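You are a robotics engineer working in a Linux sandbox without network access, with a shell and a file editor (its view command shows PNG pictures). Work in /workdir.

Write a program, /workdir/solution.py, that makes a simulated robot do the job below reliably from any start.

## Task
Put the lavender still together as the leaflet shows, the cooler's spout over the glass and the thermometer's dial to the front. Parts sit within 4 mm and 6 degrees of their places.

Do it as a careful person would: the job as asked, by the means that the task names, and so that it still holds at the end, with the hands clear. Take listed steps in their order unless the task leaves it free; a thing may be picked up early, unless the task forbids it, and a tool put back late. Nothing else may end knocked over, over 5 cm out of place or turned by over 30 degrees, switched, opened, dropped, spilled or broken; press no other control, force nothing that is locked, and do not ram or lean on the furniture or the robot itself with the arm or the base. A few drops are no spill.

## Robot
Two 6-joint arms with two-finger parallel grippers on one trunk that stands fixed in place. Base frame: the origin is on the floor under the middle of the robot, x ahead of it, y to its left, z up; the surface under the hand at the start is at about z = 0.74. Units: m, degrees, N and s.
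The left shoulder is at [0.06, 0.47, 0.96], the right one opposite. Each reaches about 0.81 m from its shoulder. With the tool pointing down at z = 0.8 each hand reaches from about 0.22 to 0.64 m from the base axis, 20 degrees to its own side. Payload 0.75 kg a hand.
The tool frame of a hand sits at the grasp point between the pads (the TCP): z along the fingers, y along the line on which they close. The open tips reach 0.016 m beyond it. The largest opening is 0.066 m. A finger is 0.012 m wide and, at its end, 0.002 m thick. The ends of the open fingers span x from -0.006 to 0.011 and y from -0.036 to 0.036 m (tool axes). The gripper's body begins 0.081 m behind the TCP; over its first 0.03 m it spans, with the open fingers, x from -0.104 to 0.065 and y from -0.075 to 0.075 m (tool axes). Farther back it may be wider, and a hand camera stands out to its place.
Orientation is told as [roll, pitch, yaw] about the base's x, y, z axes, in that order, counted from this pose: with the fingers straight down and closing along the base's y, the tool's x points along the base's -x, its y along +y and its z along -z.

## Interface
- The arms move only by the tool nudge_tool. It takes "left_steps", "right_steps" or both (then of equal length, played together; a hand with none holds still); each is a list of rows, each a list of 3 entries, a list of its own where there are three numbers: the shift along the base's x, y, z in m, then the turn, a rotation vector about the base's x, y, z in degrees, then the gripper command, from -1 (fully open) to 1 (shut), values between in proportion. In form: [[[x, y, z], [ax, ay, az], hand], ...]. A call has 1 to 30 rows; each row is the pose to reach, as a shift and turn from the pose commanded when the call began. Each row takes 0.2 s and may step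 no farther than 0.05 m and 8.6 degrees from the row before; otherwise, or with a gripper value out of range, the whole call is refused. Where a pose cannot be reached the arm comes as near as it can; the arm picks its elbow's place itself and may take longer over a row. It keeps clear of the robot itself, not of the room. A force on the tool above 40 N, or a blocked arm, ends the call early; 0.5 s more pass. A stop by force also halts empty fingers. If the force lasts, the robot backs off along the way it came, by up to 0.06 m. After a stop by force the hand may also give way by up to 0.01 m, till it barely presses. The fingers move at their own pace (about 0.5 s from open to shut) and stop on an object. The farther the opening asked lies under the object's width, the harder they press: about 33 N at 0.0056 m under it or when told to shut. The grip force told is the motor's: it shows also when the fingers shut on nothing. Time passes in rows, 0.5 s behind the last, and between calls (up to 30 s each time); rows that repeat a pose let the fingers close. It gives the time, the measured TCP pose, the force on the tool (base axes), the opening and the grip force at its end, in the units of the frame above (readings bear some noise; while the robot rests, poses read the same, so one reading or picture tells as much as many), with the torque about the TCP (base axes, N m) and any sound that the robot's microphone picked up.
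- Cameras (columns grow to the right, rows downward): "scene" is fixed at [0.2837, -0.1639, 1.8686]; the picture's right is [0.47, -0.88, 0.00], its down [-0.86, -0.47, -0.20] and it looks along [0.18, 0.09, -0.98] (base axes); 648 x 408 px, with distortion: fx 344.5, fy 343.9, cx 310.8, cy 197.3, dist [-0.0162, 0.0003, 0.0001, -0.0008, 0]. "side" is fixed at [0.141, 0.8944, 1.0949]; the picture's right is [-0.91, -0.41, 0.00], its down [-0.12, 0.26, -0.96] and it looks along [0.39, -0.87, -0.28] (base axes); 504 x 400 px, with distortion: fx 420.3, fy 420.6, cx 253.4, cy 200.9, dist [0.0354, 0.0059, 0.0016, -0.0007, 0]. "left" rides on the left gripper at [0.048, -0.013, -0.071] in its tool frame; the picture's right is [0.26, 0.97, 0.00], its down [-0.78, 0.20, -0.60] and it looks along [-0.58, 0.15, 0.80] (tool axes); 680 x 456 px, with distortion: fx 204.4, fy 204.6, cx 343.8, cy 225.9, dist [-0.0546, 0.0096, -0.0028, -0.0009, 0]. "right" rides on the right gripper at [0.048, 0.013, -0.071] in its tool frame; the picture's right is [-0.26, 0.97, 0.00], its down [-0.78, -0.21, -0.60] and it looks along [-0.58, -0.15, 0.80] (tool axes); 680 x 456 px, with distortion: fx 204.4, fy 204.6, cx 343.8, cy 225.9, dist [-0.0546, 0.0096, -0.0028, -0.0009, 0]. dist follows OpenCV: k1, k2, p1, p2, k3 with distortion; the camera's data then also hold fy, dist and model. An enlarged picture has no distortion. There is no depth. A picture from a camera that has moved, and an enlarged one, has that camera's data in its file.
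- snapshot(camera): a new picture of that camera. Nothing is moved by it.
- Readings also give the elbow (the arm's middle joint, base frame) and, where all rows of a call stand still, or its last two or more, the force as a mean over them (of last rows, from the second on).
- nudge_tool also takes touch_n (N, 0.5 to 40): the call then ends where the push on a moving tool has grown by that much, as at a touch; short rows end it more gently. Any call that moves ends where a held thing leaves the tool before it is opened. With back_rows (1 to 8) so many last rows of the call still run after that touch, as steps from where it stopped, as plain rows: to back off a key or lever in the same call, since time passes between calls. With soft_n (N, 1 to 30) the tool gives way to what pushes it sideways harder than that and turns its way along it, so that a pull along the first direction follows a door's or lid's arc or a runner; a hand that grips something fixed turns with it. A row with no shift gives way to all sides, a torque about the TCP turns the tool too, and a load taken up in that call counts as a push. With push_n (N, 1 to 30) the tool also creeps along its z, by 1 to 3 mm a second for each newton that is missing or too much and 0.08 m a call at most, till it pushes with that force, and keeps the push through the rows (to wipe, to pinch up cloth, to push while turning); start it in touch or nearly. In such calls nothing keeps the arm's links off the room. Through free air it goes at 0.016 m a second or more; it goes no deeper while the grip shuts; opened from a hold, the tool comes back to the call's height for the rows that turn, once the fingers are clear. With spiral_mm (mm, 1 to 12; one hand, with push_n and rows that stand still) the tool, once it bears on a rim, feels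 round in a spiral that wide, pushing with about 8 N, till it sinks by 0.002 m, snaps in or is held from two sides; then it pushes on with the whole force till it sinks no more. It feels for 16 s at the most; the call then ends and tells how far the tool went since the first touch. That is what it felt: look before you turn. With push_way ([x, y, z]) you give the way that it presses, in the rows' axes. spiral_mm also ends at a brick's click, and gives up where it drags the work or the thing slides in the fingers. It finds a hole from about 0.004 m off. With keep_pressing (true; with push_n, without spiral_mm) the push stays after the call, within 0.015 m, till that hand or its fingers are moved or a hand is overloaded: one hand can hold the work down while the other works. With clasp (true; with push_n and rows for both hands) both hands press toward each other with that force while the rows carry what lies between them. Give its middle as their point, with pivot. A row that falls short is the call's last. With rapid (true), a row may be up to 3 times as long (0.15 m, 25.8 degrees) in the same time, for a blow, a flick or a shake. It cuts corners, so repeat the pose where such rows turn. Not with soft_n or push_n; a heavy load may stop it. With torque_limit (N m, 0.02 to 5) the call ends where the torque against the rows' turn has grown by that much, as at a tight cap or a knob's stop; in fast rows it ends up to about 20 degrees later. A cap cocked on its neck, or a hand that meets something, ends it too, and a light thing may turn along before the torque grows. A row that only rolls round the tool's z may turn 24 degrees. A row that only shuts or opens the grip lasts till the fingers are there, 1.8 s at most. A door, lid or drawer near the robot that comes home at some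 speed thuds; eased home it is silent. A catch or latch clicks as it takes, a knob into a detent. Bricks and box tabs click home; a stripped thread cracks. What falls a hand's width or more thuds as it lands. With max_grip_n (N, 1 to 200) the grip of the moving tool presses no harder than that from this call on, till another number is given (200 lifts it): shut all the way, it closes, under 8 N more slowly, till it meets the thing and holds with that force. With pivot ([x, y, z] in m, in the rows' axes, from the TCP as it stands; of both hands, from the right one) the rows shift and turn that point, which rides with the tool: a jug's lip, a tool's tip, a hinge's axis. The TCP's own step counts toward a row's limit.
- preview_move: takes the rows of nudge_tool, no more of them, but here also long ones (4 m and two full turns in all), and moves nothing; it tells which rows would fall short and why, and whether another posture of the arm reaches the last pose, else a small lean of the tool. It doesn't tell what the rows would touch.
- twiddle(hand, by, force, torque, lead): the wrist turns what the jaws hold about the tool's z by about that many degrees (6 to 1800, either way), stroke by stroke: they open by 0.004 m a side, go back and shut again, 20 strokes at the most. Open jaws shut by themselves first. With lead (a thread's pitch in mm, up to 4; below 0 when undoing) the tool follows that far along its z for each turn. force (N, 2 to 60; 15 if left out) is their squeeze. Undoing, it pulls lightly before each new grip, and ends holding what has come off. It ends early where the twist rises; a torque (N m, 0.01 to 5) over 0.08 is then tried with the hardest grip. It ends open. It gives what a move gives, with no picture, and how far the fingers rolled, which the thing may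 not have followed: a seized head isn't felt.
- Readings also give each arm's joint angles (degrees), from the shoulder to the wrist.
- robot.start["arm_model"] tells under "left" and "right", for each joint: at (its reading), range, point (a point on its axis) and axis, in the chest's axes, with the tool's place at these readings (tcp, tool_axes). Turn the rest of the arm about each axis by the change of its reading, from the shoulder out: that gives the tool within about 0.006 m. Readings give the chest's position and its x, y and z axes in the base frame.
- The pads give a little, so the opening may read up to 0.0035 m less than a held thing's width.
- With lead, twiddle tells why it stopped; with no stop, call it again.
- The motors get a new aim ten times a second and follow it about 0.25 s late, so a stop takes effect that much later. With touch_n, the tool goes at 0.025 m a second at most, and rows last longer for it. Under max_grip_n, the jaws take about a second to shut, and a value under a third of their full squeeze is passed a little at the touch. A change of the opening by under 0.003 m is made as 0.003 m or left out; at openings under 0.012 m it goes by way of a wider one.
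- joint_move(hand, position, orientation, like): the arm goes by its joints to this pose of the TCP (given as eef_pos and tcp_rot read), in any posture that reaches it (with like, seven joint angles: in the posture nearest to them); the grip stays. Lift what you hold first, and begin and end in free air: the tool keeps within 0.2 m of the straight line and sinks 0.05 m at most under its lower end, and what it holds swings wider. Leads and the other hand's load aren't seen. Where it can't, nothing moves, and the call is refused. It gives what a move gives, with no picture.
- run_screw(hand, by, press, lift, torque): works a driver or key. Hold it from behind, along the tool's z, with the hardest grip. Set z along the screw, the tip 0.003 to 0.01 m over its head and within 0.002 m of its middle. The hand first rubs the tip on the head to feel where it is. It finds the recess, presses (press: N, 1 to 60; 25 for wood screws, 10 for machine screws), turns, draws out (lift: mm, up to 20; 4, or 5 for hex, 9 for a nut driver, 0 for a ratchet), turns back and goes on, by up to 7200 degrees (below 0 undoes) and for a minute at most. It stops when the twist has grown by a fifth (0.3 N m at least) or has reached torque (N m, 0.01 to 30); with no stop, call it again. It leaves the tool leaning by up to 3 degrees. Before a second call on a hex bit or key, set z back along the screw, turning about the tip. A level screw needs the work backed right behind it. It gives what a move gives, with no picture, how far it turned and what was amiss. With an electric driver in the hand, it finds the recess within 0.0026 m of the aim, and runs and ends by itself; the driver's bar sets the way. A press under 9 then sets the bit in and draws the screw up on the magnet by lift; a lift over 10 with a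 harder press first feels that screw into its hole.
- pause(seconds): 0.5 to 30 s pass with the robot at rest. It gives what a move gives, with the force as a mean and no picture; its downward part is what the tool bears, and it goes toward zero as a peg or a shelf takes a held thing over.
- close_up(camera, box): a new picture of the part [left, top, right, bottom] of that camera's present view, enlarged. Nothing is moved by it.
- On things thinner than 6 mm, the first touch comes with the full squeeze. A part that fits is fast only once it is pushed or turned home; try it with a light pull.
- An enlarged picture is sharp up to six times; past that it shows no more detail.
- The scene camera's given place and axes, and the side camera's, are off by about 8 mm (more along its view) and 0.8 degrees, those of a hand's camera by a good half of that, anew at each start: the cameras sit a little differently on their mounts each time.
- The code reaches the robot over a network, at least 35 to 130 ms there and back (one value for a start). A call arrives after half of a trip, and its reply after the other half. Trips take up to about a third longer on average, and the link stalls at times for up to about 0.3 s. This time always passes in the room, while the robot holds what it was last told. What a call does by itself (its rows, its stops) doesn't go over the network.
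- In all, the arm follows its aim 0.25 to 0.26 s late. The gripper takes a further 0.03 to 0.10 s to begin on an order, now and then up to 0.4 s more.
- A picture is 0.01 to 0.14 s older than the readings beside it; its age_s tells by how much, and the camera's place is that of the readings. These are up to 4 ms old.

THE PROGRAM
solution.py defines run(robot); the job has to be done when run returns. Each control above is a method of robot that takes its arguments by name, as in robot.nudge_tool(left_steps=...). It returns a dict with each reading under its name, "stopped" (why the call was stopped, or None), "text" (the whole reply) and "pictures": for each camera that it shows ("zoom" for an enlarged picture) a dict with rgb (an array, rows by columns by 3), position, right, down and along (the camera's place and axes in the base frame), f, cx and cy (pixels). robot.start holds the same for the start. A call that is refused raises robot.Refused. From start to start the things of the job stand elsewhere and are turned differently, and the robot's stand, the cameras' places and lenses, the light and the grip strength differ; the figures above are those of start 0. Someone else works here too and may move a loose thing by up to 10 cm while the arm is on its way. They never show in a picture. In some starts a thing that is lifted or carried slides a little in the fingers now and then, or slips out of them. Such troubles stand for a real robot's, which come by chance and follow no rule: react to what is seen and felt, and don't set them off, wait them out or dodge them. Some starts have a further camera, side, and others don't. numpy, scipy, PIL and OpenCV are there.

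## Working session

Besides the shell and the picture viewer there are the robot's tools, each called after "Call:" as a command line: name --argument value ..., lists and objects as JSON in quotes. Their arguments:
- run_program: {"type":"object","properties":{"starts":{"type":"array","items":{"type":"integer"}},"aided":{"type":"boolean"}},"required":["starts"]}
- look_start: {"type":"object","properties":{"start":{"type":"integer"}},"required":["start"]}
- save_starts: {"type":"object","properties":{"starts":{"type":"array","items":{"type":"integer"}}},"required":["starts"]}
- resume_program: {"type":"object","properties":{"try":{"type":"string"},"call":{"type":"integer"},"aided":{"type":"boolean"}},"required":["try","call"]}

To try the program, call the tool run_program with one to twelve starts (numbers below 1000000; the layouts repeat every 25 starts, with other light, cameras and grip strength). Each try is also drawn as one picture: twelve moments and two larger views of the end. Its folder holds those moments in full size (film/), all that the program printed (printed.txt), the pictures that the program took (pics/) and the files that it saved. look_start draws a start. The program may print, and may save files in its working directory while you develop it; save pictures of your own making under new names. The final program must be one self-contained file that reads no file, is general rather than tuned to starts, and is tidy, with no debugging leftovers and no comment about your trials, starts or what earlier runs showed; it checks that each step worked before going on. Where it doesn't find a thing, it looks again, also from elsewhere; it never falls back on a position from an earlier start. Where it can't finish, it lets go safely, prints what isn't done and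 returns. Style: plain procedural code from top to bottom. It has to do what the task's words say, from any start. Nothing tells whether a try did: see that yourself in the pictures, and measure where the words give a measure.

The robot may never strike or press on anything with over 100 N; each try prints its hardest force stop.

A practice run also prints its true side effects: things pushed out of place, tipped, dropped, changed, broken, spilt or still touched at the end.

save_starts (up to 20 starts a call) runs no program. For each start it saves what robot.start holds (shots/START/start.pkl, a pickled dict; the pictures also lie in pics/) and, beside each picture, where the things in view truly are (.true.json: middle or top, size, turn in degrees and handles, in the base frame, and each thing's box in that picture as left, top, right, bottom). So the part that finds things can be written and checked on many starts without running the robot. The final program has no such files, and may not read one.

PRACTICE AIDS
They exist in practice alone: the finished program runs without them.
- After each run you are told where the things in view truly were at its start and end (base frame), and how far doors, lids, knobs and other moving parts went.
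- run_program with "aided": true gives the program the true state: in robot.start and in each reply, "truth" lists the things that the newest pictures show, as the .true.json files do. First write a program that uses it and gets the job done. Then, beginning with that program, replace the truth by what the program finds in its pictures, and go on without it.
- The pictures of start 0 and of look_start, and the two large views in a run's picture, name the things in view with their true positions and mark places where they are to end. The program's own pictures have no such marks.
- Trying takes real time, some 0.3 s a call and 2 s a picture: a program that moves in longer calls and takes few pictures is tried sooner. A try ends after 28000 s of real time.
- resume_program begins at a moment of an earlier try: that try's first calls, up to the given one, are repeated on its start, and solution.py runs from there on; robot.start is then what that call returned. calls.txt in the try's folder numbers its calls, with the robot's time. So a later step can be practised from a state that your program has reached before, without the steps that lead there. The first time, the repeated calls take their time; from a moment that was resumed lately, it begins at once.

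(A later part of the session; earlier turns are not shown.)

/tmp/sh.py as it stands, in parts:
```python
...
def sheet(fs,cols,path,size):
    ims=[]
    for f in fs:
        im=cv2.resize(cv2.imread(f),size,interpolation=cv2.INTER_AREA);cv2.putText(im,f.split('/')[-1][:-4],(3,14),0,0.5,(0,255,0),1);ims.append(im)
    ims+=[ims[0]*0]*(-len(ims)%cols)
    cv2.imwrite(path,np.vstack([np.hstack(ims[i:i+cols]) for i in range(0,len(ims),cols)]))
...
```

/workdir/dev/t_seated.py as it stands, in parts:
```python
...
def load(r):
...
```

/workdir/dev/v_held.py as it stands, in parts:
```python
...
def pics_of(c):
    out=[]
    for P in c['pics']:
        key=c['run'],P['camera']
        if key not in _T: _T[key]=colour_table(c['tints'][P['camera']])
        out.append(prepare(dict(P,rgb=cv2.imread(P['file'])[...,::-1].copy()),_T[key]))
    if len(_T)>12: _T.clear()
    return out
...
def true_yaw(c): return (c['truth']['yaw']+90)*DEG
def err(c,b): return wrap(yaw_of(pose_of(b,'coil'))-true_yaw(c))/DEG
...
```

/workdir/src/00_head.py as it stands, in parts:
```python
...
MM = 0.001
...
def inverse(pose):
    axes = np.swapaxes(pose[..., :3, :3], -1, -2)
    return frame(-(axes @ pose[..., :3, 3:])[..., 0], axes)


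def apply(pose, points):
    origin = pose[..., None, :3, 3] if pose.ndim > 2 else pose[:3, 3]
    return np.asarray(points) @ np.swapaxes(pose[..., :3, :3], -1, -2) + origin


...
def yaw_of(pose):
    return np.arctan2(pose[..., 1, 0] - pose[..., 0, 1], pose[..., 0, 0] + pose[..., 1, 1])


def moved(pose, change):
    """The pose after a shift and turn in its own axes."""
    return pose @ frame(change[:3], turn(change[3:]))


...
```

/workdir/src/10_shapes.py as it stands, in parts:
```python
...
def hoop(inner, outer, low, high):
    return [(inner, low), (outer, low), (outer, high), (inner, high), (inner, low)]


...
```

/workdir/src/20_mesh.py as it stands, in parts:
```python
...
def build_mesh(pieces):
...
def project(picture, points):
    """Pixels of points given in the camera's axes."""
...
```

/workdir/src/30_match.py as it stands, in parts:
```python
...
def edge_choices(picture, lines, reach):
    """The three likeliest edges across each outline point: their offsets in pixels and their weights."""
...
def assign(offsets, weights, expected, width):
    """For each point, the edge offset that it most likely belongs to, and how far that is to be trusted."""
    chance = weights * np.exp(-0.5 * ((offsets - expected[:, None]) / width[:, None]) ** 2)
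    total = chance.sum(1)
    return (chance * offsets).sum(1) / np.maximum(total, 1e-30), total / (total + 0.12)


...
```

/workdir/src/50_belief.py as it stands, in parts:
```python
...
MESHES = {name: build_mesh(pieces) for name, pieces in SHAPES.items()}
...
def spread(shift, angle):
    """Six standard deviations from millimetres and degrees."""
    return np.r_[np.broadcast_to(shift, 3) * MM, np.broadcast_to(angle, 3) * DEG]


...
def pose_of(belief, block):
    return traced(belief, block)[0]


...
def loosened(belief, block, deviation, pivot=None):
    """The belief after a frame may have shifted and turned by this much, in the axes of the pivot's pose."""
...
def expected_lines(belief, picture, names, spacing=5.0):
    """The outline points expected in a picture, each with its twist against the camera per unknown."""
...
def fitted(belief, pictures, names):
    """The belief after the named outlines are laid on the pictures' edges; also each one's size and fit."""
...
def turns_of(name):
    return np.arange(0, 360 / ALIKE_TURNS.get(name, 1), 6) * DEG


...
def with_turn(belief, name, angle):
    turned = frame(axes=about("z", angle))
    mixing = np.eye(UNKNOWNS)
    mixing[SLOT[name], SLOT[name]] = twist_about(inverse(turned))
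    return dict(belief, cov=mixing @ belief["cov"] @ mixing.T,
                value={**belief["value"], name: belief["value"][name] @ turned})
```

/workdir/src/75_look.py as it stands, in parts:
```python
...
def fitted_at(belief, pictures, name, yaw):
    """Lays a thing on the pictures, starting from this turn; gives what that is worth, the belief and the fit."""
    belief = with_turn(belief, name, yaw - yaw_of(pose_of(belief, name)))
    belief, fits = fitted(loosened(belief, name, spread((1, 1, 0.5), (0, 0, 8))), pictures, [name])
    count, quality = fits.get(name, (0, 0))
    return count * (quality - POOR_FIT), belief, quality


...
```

View /tmp/sheet.png

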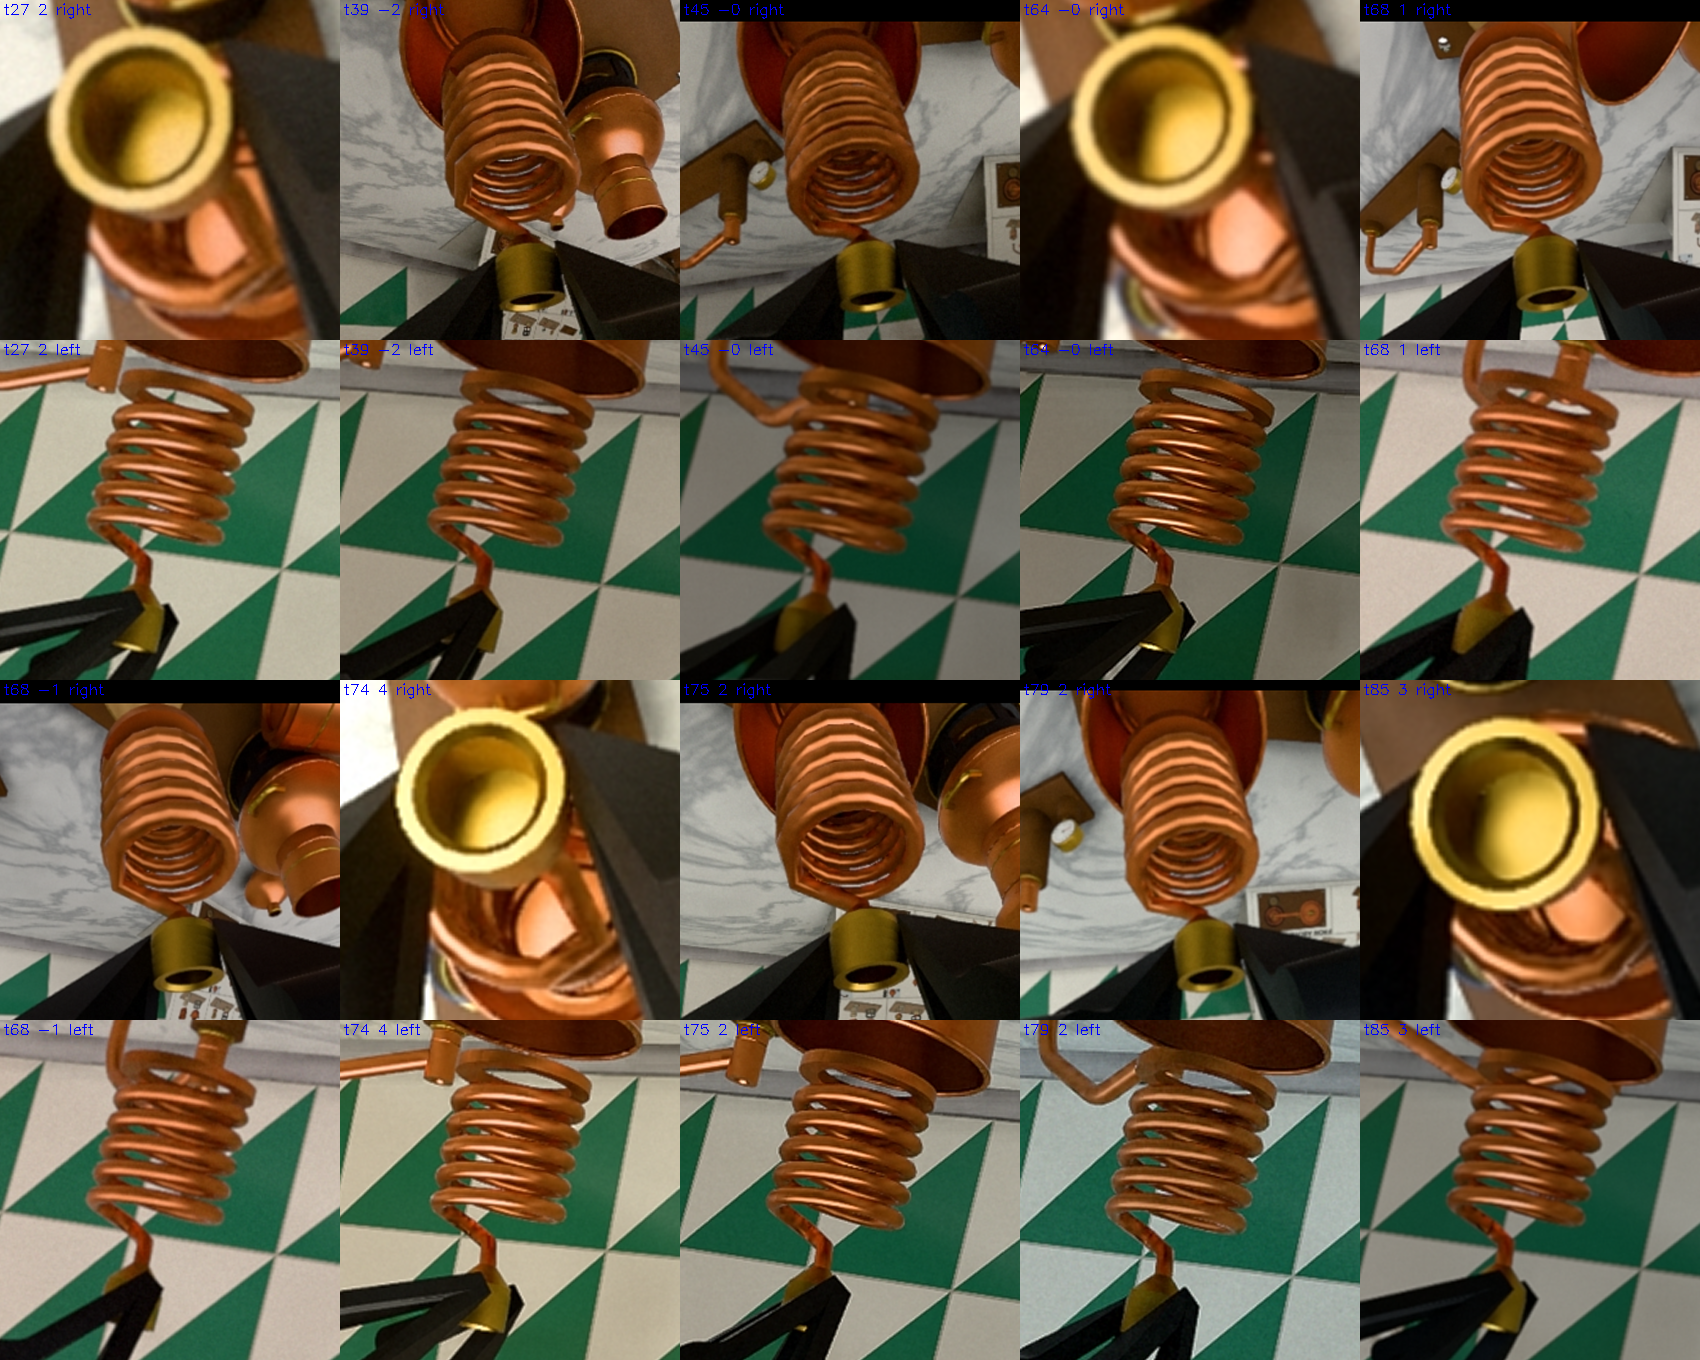

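```bash
cd /workdir; cat > dev/t_held.py <<'E'
exec(open('/workdir/dev/v_held.py').read().split("\nif __name__")[0])
def read(b,P,n,step=1):
    trials=[fitted_at(b,P,n,y) for y in turns_of(n)[::step]]
    _,t,q=max(trials,key=lambda e:e[0]);t0=t
    for _ in range(6): _,t,q=fitted_at(b,P,n,yaw_of(pose_of(t,n)))
    return t0,t,q
kind,part=sys.argv[1],int(sys.argv[2])
H=[c for c in C if c['kind']==kind]
if kind=='held': H=[c for k,c in enumerate(H) if k==0 or H[k-1]['run']!=c['run']]
for c in H[part::2]:
    P=pics_of(c);b=c['belief'];s='%s %d %s before %.1f'%(c['run'],c['n'],P[0]['camera'],err(c,b))
    for Q in ([P,P[1:]] if kind=='held' else [P]):
        t0,t,q=read(b,Q,'coil');s+=' | scan %.1f final %.1f q%.2f'%(err(c,t0),err(c,t),q)
    print(s,flush=True)
E
(timeout 570 python3 dev/t_held.py held 0 > /tmp/a.txt 2>&1 &  timeout 570 python3 dev/t_held.py held 1 > /tmp/b.txt 2>&1; wait); cat /tmp/a.txt /tmp/b.txt | sort
```

```text
022_start27 184 right before 2.1 | scan 14.1 final 4.2 q0.70 | scan -5.6 final 4.1 q0.79
022_start31 173 right before 1.4 | scan 7.9 final 6.8 q0.78 | scan 2.5 final 3.5 q0.82
022_start38 164 right before 2.2 | scan 9.8 final 5.1 q0.76 | scan 0.3 final 4.8 q0.79
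022_start47 152 right before 1.6 | scan 8.7 final 7.1 q0.72 | scan -0.3 final 4.3 q0.81
023_start30 173 right before 1.7 | scan -5.6 final 4.9 q0.80 | scan 1.0 final 5.4 q0.81
023_start33 151 right before 3.6 | scan -2.0 final 7.3 q0.75 | scan 6.5 final 3.7 q0.79
023_start39 151 right before -2.4 | scan -5.7 final 1.5 q0.75 | scan 4.1 final 3.8 q0.81
023_start40 174 right before -2.0 | scan 8.8 final 3.3 q0.77 | scan 4.2 final 3.4 q0.80
023_start41 191 right before -2.5 | scan 0.9 final -0.8 q0.75 | scan -1.4 final 1.8 q0.76
023_start42 203 right before -4.3 | scan -3.3 final 6.6 q0.74 | scan 3.4 final 2.9 q0.78
023_start44 157 right before -2.1 | scan 13.8 final 2.0 q0.73 | scan -1.8 final -1.5 q0.75
023_start45 152 right before -0.6 | scan -3.6 final 0.7 q0.75 | scan 7.8 final 5.3 q0.75
023_start46 151 right before 2.4 | scan 3.0 final 6.4 q0.76 | scan -5.4 final 3.2 q0.80
023_start48 152 right before 2.0 | scan 7.7 final 5.9 q0.76 | scan 6.3 final 6.3 q0.80
023_start49 158 right before 3.6 | scan 7.0 final 6.6 q0.74 | scan 3.6 final 4.2 q0.78
023_start61 166 right before -0.6 | scan -5.4 final 2.0 q0.76 | scan -0.7 final 3.5 q0.80
027_start62 182 right before 2.4 | scan -3.1 final 3.0 q0.78 | scan 5.2 final 4.6 q0.81
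027_start63 197 right before 0.1 | scan -1.9 final 3.8 q0.74 | scan -2.0 final 4.2 q0.81
027_start64 207 right before -0.1 | scan 6.8 final 5.5 q0.69 | scan 6.6 final 3.0 q0.79
027_start65 177 right before -0.9 | scan -0.1 final 1.7 q0.79 | scan 4.0 final 3.6 q0.81
027_start66 164 right before -1.6 | scan -4.0 final 0.1 q0.74 | scan -3.7 final -0.9 q0.76
027_start67 206 right before -0.7 | scan 6.5 final 2.4 q0.76 | scan -2.1 final 4.0 q0.77
027_start68 231 right before 0.9 | scan 7.1 final 7.0 q0.77 | scan 7.9 final 7.6 q0.81
027_start69 171 right before -0.8 | scan 4.9 final 5.1 q0.76 | scan 10.4 final 5.6 q0.79
027_start70 248 right before -0.1 | scan 3.5 final 2.2 q0.76 | scan 3.0 final 5.8 q0.74
027_start71 168 right before 1.2 | scan 4.9 final 3.6 q0.77 | scan -6.7 final 3.0 q0.79
027_start72 180 right before -1.5 | scan 0.7 final 3.2 q0.75 | scan 1.2 final 4.8 q0.76
027_start73 193 right before 2.8 | scan 8.5 final 8.5 q0.73 | scan 10.0 final 3.6 q0.77
028_start74 198 right before 3.7 | scan 3.2 final 5.1 q0.71 | scan 2.7 final 6.6 q0.77
028_start75 168 right before 2.5 | scan -1.6 final 4.2 q0.80 | scan 4.3 final 5.5 q0.80
028_start76 209 right before -0.7 | scan 1.5 final 5.1 q0.78 | scan -2.1 final 1.4 q0.81
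028_start77 226 right before 1.2 | scan 6.2 final 4.6 q0.77 | scan 7.5 final 5.7 q0.78
028_start78 218 right before -0.6 | scan -2.3 final 1.5 q0.76 | scan 7.3 final 4.5 q0.81
028_start79 233 right before 2.4 | scan 3.1 final 3.1 q0.78 | scan 3.2 final 4.0 q0.80
028_start81 215 right before 1.1 | scan 2.2 final 2.8 q0.79 | scan 7.8 final 7.0 q0.82
028_start82 230 right before -2.3 | scan 1.2 final 3.9 q0.76 | scan 1.1 final 6.2 q0.80
028_start83 205 right before 0.8 | scan -1.0 final 1.1 q0.73 | scan -2.0 final 1.3 q0.78
028_start84 191 right before 4.3 | scan 10.9 final 8.8 q0.76 | scan 7.9 final 7.6 q0.79
028_start85 192 right before 1.5 | scan 6.6 final 6.9 q0.75 | scan -1.2 final 3.1 q0.77
029_start86 453 right before 0.3 | scan 6.7 final 1.9 q0.77 | scan -3.7 final 4.2 q0.80
029_start87 256 right before 0.1 | scan 1.7 final 2.4 q0.75 | scan 3.8 final 2.5 q0.80
029_start88 346 right before -1.7 | scan 2.9 final -0.6 q0.73 | scan -2.9 final 2.0 q0.78
029_start89 237 right before -0.9 | scan 0.6 final 0.9 q0.77 | scan 6.7 final 4.4 q0.81
032_start110 181 right before 6.7 | scan 2.6 final 5.7 q0.73 | scan 4.2 final 6.7 q0.76
032_start28 187 right before 1.5 | scan 3.0 final 1.4 q0.76 | scan -1.3 final 2.6 q0.79
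032_start86 200 right before 0.2 | scan -1.4 final 2.6 q0.76 | scan 7.6 final 4.4 q0.80
```

```bash
cd /workdir; cat > dev/v_link.py <<'E'
exec(open('/workdir/dev/v_held.py').read().split("\nif __name__")[0])
def at_truth(c,P):
    b=c['belief']
    for _ in range(2):
        b=with_turn(b,'coil',true_yaw(c)-yaw_of(pose_of(b,'coil')))
        b=fitted(loosened(b,'coil',spread((1,1,1),(.5,.5,0))),P,['coil'])[0]
    return with_turn(b,'coil',true_yaw(c)-yaw_of(pose_of(b,'coil')))
def linkcrop(b,P,S=425):
    cam=pose_of(b,P['camera']+' camera');T=inverse(cam)@pose_of(b,'coil')
    p=apply(T,np.array([0,0,.068]));c=project(P,p);h=0.033*P['f']/p[2];s=S/2/h
    im=cv2.warpAffine(P['rgb'][...,::-1].copy(),np.array([[s,0,S/2-s*c[0]],[0,s,S/2-s*c[1]]]),(S,S),flags=cv2.INTER_CUBIC)
    im=(255*(im/255.)**0.7).astype('u1')
    ln=expected_lines(b,P,['coil'],10/s)
    for u in (ln['pixel']-c)*s+S/2: cv2.circle(im,(int(u[0]*16),int(u[1]*16)),14,(255,255,0),-1,cv2.LINE_AA,4)
    return im
if __name__=='__main__':
    ims=[]
    H=[c for c in C if c['kind']=='held']
    for c in H[5::35]:
        P=pics_of(c);ims.append(linkcrop(at_truth(c,P[1:]),P[1]))
    H=[c for c in C if c['kind']=='table']
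    for c in H[3::15]:
        P=pics_of(c);ims+=[linkcrop(at_truth(c,[p]),p) for p in P[:2]]
    sheet(ims,4,'/tmp/sheet.png')
E
python3 dev/v_link.py
```

```text
(no output)
```

View /tmp/sheet.png

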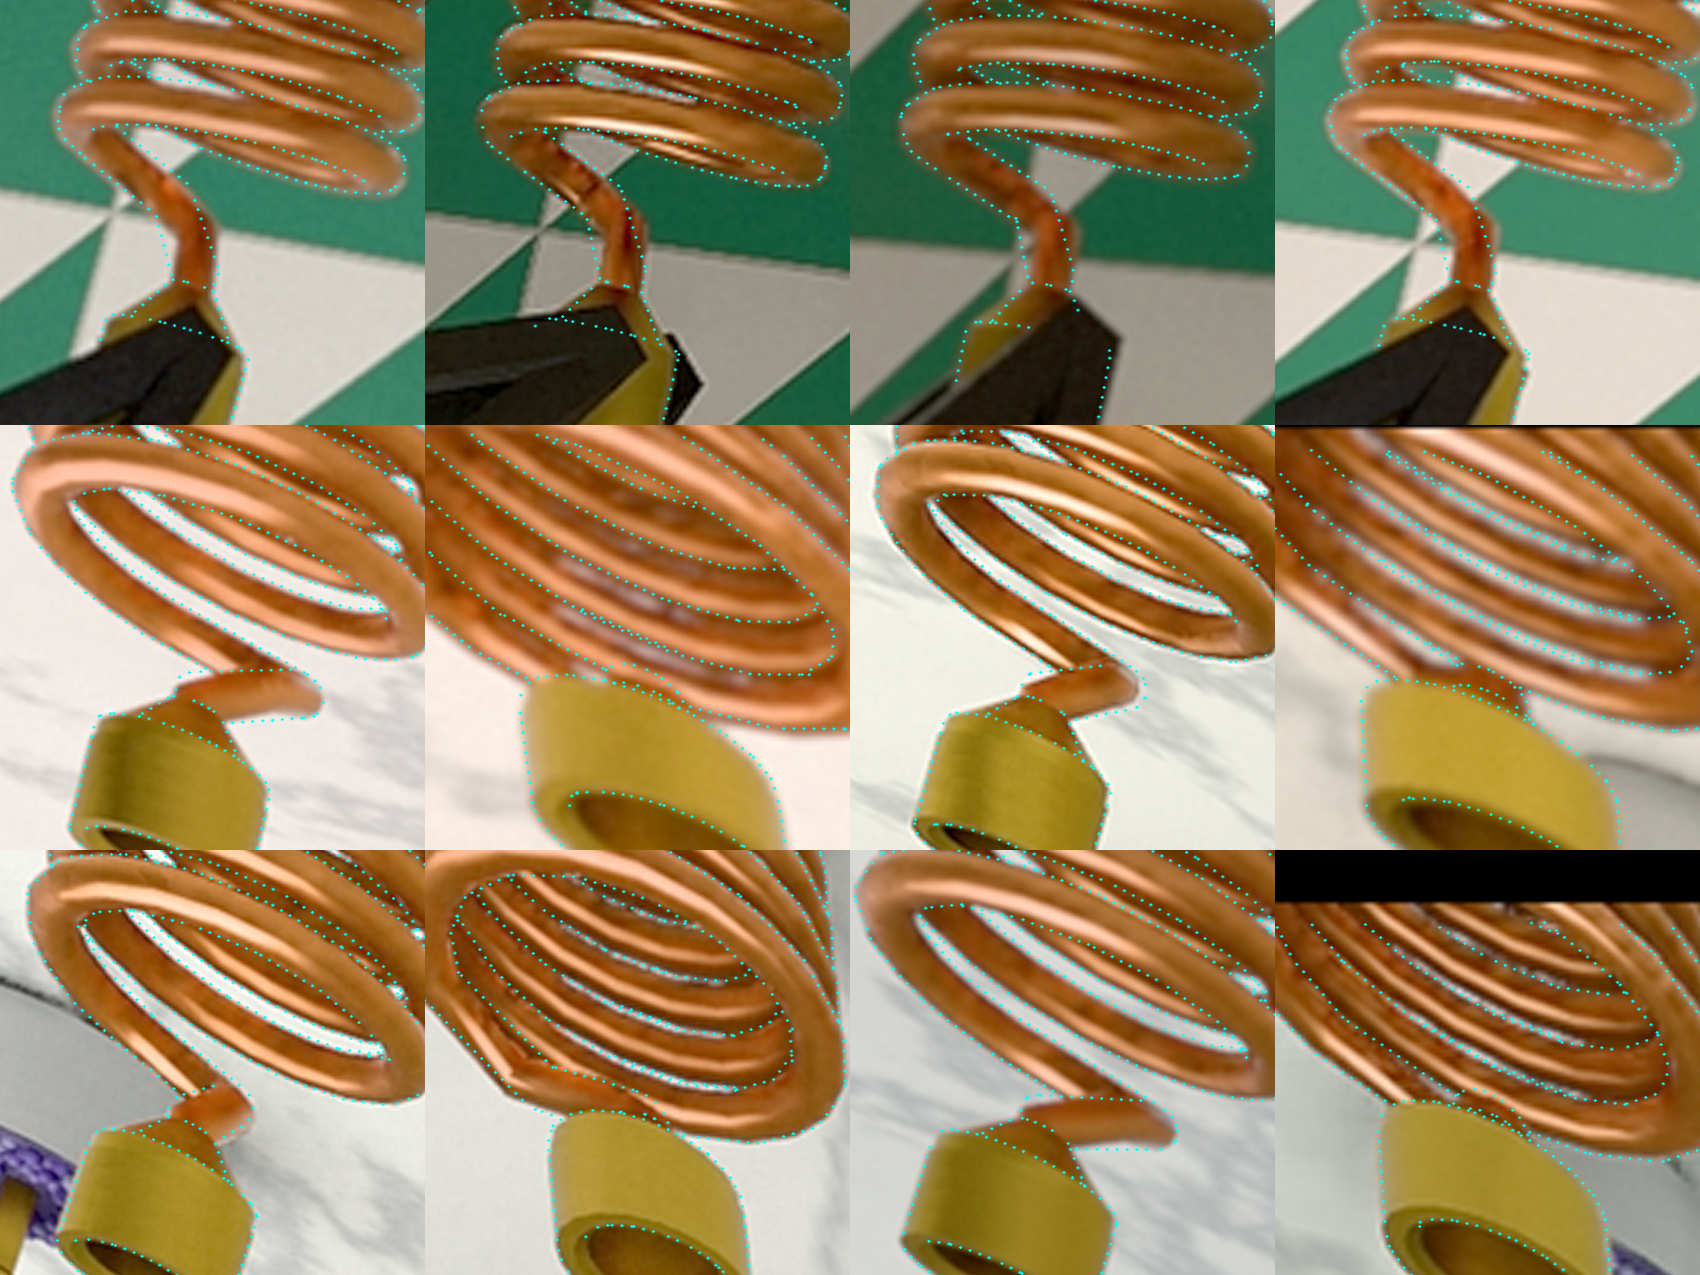

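```bash
cd /workdir; cat > dev/f_link.py <<'E'
exec(open('/workdir/dev/v_link.py').read().split("\nif __name__")[0])
names='z0 pitch R r cx cy cz ex ey ez fz lx ly lz h0 h1 h2 k0 k1 k2 k3 cr c0 c1'.split()
p=np.array([8.2,1.649,23.5,3.6,11,-15.1,65,0,0,78,86,0,0,0,20.2,26.9,5.3,3.5,80,8.4,88,11.2,88,105.1])
prior=np.array([1,.05,1,.5,3,3,3,2,2,3,.01,1,1,1,.5,.5,.5,1,2,2,1,.3,.5,.5])
def shape(p):
    z0,pitch,R,r,cx,cy,cz,ex,ey,ez,fz,lx,ly,lz,h0,h1,h2,k0,k1,k2,k3,cr,c0,c1=p
    line=[(R*np.sin(a),-R*np.cos(a),z0+pitch*a) for a in np.arange(81)*np.pi/8];line[-1]=np.add(line[-1],(lx,ly,lz))
    return [("round","copper",hoop(h0,h1,0,h2)),("tube","copper",line+[(cx,cy,cz),(ex,ey,ez),(0,0,fz)],r),
      ("round","copper",[(0,k1),(k0,k1),(k2,k3)]),("round","brass",[(0,c0),(cr,c0),(cr,c1),(9.5,c1),(8.2,103),(8,92),(0,92)])]
H=[c for c in C if c['kind']=='held'];H=[c for k,c in enumerate(H) if k==0 or H[k-1]['run']!=c['run']]
cases=H[::2]+[c for c in C if c['kind']=='table'][::2]
views=[]
for c in cases:
    for P in pics_of(c):
        b=at_truth(c,[P])
        if expected_lines(b,P,['coil']) is not None: views.append([dict(P,maps={}),b,c['kind']])
print(len(views),flush=True);p0=p.copy()
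for it in range(6):
    M=MESHES['coil']=build_mesh(shape(p))
    J=np.stack([(build_mesh(shape(p+1e-3*e))['points']-M['points'])/1e-3 for e in np.eye(len(p))],-1)
    f=M['faces'];E=np.r_[f[:,:2],f[:,1:3]];t=np.linspace(0,1,9)[:,None]
    tree=cKDTree((M['points'][E[:,0],None]*(1-t)+M['points'][E[:,1],None]*t).reshape(-1,3))
    A=np.diag(prior**-2.);g=A@(p0-p);back=[];rs=[]
    for v in views:
        P,b,kind=v;ln=expected_lines(b,P,['coil'],4)
        if ln is None: continue
        pose=pose_of(b,'coil');loc=apply(inverse(pose),ln['point']);push=ln['push']@pose[:3,:3]
        k=tree.query(loc)[1];e,tt=E[k//9],t[k%9][:,:,None]
        S=np.einsum('ij,ijk->ik',push,J[e[:,0]]*(1-tt)+J[e[:,1]]*tt)
        sd=spread(3,(1,1,0.3));N=np.c_[np.c_[push,np.cross(loc,push)]*sd,np.ones(len(loc))*0.3]
        width=np.hypot(0.8,(0.6 if it<3 else 0.4)*MM*ln['scale']);aim,tr=assign(*edge_choices(P,ln,6),np.zeros(len(loc)),width)
        w=tr/width**2*np.where(ln['paint']!=ln['behind'],1,0.2)
        NN=np.linalg.inv(np.eye(7)+(N.T*w)@N);NS=(N.T*w)@S;Na=(N.T*w)@aim
        A+=(S.T*w)@S-NS.T@NN@NS;g+=(S.T*w)@aim-NS.T@NN@Na;back.append((v,NN,NS,Na,sd));rs.append(np.average(tr,weights=ln['paint']!=ln['behind']))
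    d=np.linalg.solve(A,g);p=p+d
    for v,NN,NS,Na,sd in back:
        ch=(NN@(Na-NS@d))[:6]*sd;ch[5]=0
        v[1]=dict(v[1],value={**v[1]['value'],'coil':moved(v[1]['value']['coil'],ch)})
    print(it,'%.3f'%np.mean(rs),' '.join('%s=%.3g'%x if x[0] not in('pitch','c1') else '%s=%.4g'%x for x in zip(names,p)),flush=True)
pickle.dump(shape(p),open('/workdir/dev/coil_shape.pkl','wb'))
E
time python3 dev/f_link.py
```

```text
139
0 0.809 z0=7.89 pitch=1.66 R=23.8 r=3.4 cx=11.1 cy=-15.4 cz=64.9 ex=0.879 ey=-0.104 ez=77.2 fz=86 lx=0.398 ly=-0.0243 lz=0.0844 h0=20.4 h1=27.2 h2=5.36 k0=3.56 k1=80 k2=9.95 k3=87.8 cr=11.2 c0=87.9 c1=104.9
1 0.787 z0=7.78 pitch=1.662 R=23.9 r=3.31 cx=11.3 cy=-15.8 cz=64.6 ex=1.34 ey=-0.365 ez=76.6 fz=86 lx=0.603 ly=0.027 lz=0.126 h0=20.4 h1=27.3 h2=5.26 k0=3.47 k1=79.9 k2=10.2 k3=87.6 cr=11.2 c0=87.9 c1=104.9
2 0.775 z0=7.74 pitch=1.662 R=23.9 r=3.27 cx=11.4 cy=-16.3 cz=64.4 ex=1.67 ey=-0.619 ez=76.2 fz=86 lx=0.618 ly=0.0749 lz=0.159 h0=20.3 h1=27.3 h2=5.2 k0=3.47 k1=80 k2=10.2 k3=87.6 cr=11.2 c0=88 c1=104.9
3 0.756 z0=7.76 pitch=1.662 R=23.9 r=3.26 cx=11.5 cy=-16.8 cz=64.1 ex=1.8 ey=-0.813 ez=75.9 fz=86 lx=0.489 ly=0.12 lz=0.166 h0=20.3 h1=27.3 h2=5.16 k0=3.55 k1=80.1 k2=10.2 k3=87.6 cr=11.3 c0=88 c1=104.9
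4 0.756 z0=7.76 pitch=1.662 R=23.9 r=3.25 cx=11.5 cy=-17.2 cz=64 ex=1.95 ey=-0.96 ez=75.8 fz=86 lx=0.328 ly=0.138 lz=0.158 h0=20.3 h1=27.3 h2=5.15 k0=3.58 k1=80.1 k2=10.2 k3=87.6 cr=11.3 c0=88.1 c1=104.9
5 0.756 z0=7.75 pitch=1.662 R=23.9 r=3.25 cx=11.5 cy=-17.4 cz=63.9 ex=2.13 ey=-1.16 ez=75.5 fz=86 lx=0.228 ly=0.153 lz=0.143 h0=20.3 h1=27.3 h2=5.14 k0=3.6 k1=80.2 k2=10.2 k3=87.6 cr=11.3 c0=88.1 c1=104.9
real	1m20.597s
user	1m17.588s
sys	0m2.630s
```

```bash
cd /workdir; sed -i 's/np.ones(len(loc))\*0.3/np.ones(len(loc))*0.01/; s/for it in range(6)/for it in range(18)/; s/^p=np.array(.*/p=np.array([7.8,1.66,23.9,3.3,11.6,-17.6,64,1.5,-1,76,86,0,0,0,20.3,27.2,5.2,3.6,80,10.2,87.6,11.2,88,105])/' dev/f_link.py; time python3 dev/f_link.py | awk 'NR%3==1'; cat > /tmp/v.py <<'E'
s=open('/workdir/dev/v_link.py').read().split("\nif __name__")
exec(s[0]);MESHES['coil']=build_mesh(pickle.load(open('/workdir/dev/coil_shape.pkl','rb')));exec("if __name__"+s[1])
E
python3 /tmp/v.py
```

```text
139
2 0.765 z0=7.67 pitch=1.663 R=23.9 r=3.21 cx=11.5 cy=-17.6 cz=63.9 ex=2.69 ey=-1.69 ez=74.6 fz=86 lx=0.0275 ly=0.103 lz=0.0968 h0=20.3 h1=27.3 h2=5.04 k0=3.47 k1=80 k2=10.1 k3=87.6 cr=11.2 c0=88 c1=104.9
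5 0.752 z0=7.7 pitch=1.663 R=23.9 r=3.22 cx=11.4 cy=-17.7 cz=63.9 ex=3.43 ey=-2.5 ez=73.6 fz=86 lx=-0.0472 ly=0.123 lz=0.0911 h0=20.2 h1=27.4 h2=5.01 k0=3.57 k1=80.2 k2=10.2 k3=87.6 cr=11.3 c0=88.1 c1=104.9
8 0.752 z0=7.71 pitch=1.664 R=24 r=3.22 cx=11.3 cy=-17.8 cz=64 ex=4.09 ey=-3.14 ez=72.7 fz=86 lx=-0.0936 ly=0.108 lz=0.0512 h0=20.2 h1=27.4 h2=5.01 k0=3.62 k1=80.3 k2=10.1 k3=87.6 cr=11.3 c0=88.1 c1=105
11 0.754 z0=7.71 pitch=1.665 R=24 r=3.22 cx=11.3 cy=-17.8 cz=64 ex=4.62 ey=-3.62 ez=72.1 fz=86 lx=-0.131 ly=0.102 lz=0.0264 h0=20.2 h1=27.4 h2=5.01 k0=3.6 k1=80.3 k2=10.1 k3=87.6 cr=11.3 c0=88.2 c1=105
14 0.754 z0=7.72 pitch=1.666 R=24 r=3.23 cx=11.3 cy=-17.9 cz=64 ex=5.01 ey=-4 ez=71.7 fz=86 lx=-0.0985 ly=0.113 lz=0.0364 h0=20.3 h1=27.4 h2=5.02 k0=3.61 k1=80.4 k2=10 k3=87.6 cr=11.3 c0=88.2 c1=105.1
17 0.754 z0=7.72 pitch=1.667 R=24 r=3.23 cx=11.3 cy=-17.9 cz=64.1 ex=5.21 ey=-4.18 ez=71.6 fz=86 lx=-0.103 ly=0.102 lz=0.0126 h0=20.3 h1=27.4 h2=5.02 k0=3.66 k1=80.5 k2=10 k3=87.6 cr=11.3 c0=88.3 c1=105.2
real	1m50.208s
user	1m47.193s
sys	0m2.457s
```

View /tmp/sheet.png

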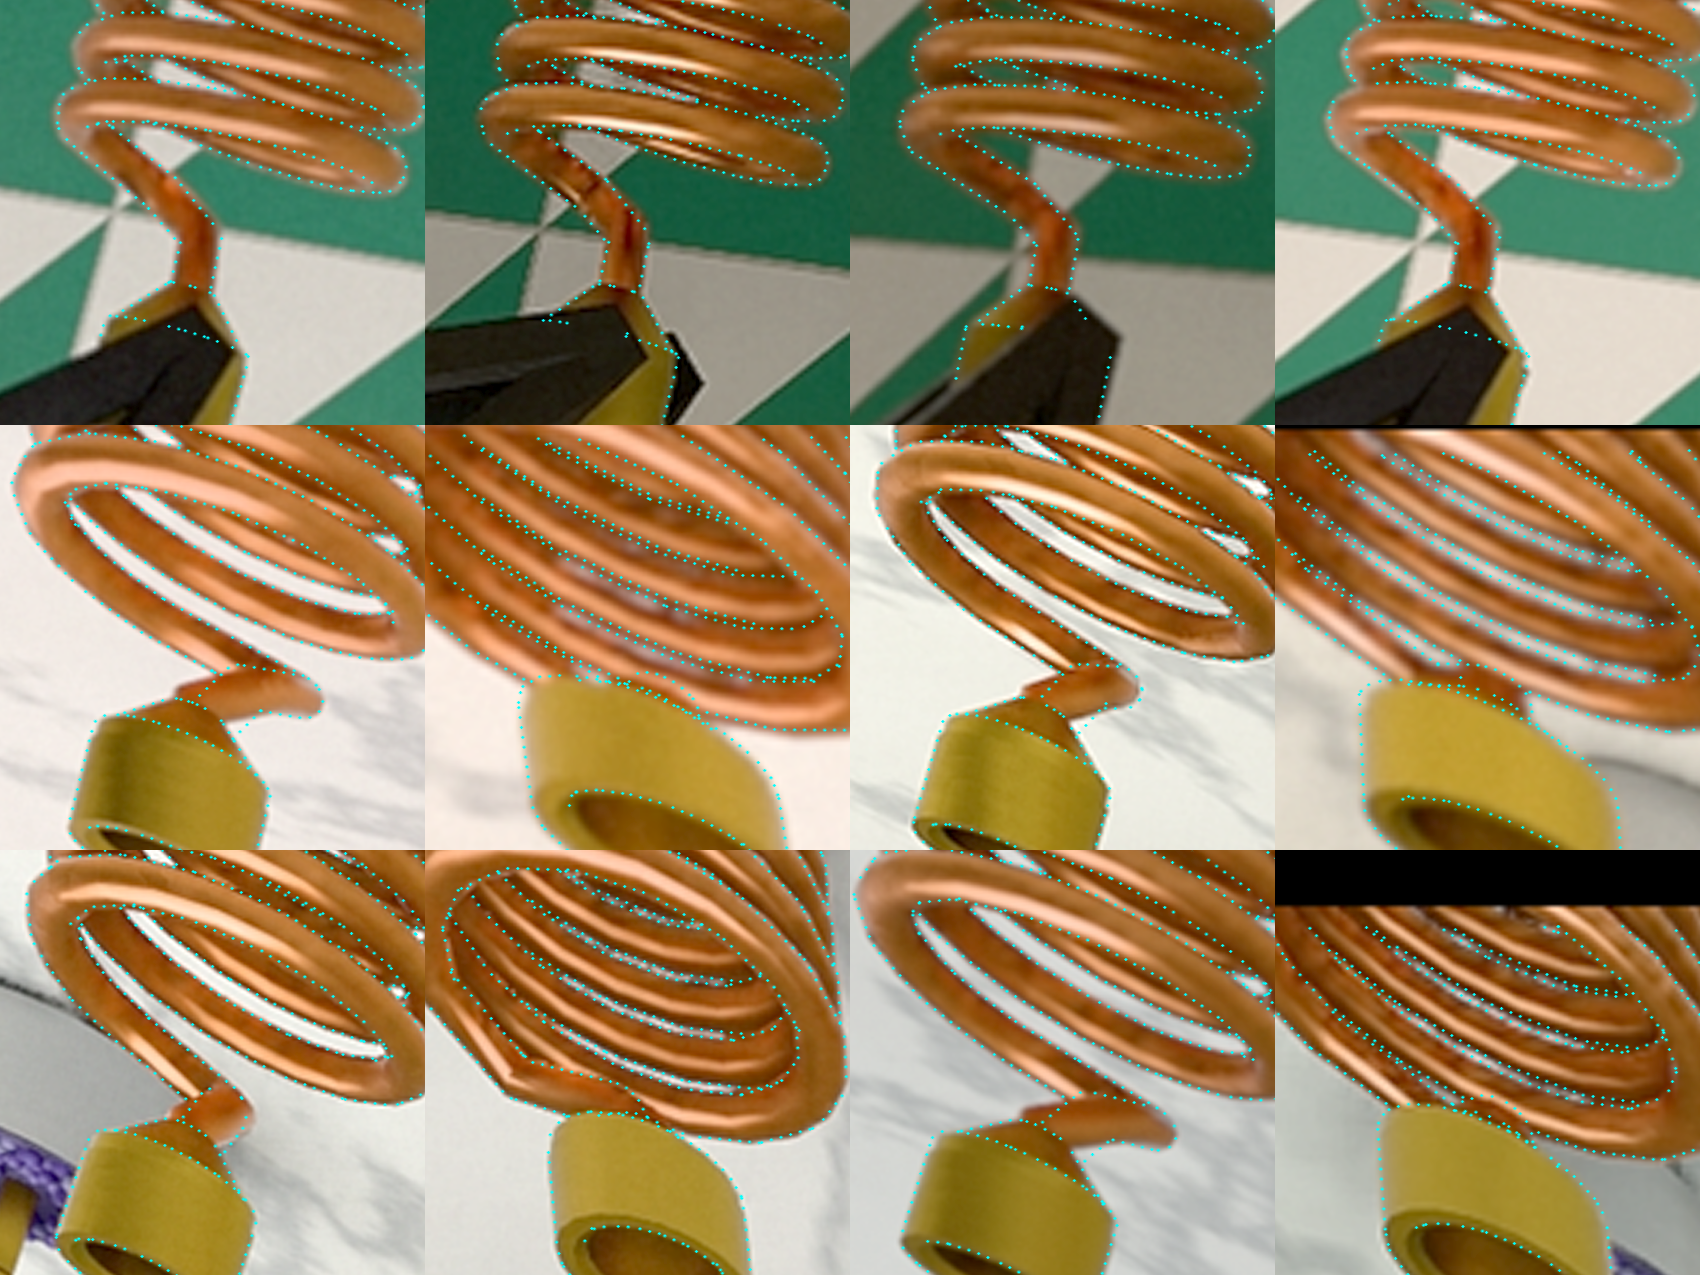

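```bash
cd /workdir; sed -i 's/,(ex,ey,ez),(0,0,fz)\]/,(ex,ey,ez)]/; s/for it in range(18)/for it in range(13)/; s/^p=np.array(.*/p=np.array([7.72,1.665,24,3.22,11.6,-17.2,64,0,0,79.5,86,0,0,0,20.3,27.4,5,3.5,80,10.2,87.6,11.2,88,105])/' dev/f_link.py; time python3 dev/f_link.py | awk 'NR%3==2'; python3 /tmp/v.py
```

```text
0 0.757 z0=7.67 pitch=1.664 R=24 r=3.2 cx=11.5 cy=-17.3 cz=64 ex=0.321 ey=0.649 ez=78.5 fz=86 lx=0.0831 ly=0.0536 lz=0.0519 h0=20.3 h1=27.3 h2=5.06 k0=3.36 k1=79.9 k2=10.2 k3=87.6 cr=11.2 c0=88.1 c1=104.9
3 0.748 z0=7.68 pitch=1.662 R=23.9 r=3.2 cx=11.4 cy=-17.6 cz=63.8 ex=1.06 ey=0.103 ez=77.2 fz=86 lx=0.0719 ly=0.106 lz=0.124 h0=20.2 h1=27.3 h2=5 k0=3.55 k1=80.2 k2=10.2 k3=87.6 cr=11.3 c0=88.1 c1=104.9
6 0.748 z0=7.69 pitch=1.663 R=23.9 r=3.21 cx=11.3 cy=-17.8 cz=63.7 ex=1.71 ey=-0.384 ez=76.4 fz=86 lx=0.0143 ly=0.0995 lz=0.0942 h0=20.2 h1=27.3 h2=4.99 k0=3.59 k1=80.2 k2=10.2 k3=87.6 cr=11.3 c0=88.1 c1=104.9
9 0.748 z0=7.69 pitch=1.662 R=23.9 r=3.21 cx=11.3 cy=-17.8 cz=63.7 ex=2.14 ey=-0.718 ez=75.9 fz=86 lx=-0.0194 ly=0.105 lz=0.0926 h0=20.2 h1=27.4 h2=4.99 k0=3.63 k1=80.3 k2=10.2 k3=87.6 cr=11.3 c0=88.1 c1=104.9
12 0.747 z0=7.69 pitch=1.663 R=23.9 r=3.21 cx=11.3 cy=-17.8 cz=63.7 ex=2.59 ey=-1.1 ez=75.3 fz=86 lx=-0.0167 ly=0.116 lz=0.1 h0=20.2 h1=27.4 h2=5 k0=3.55 k1=80.2 k2=10.2 k3=87.6 cr=11.3 c0=88.1 c1=104.9
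real	1m35.130s
user	1m32.669s
sys	0m2.423s
```

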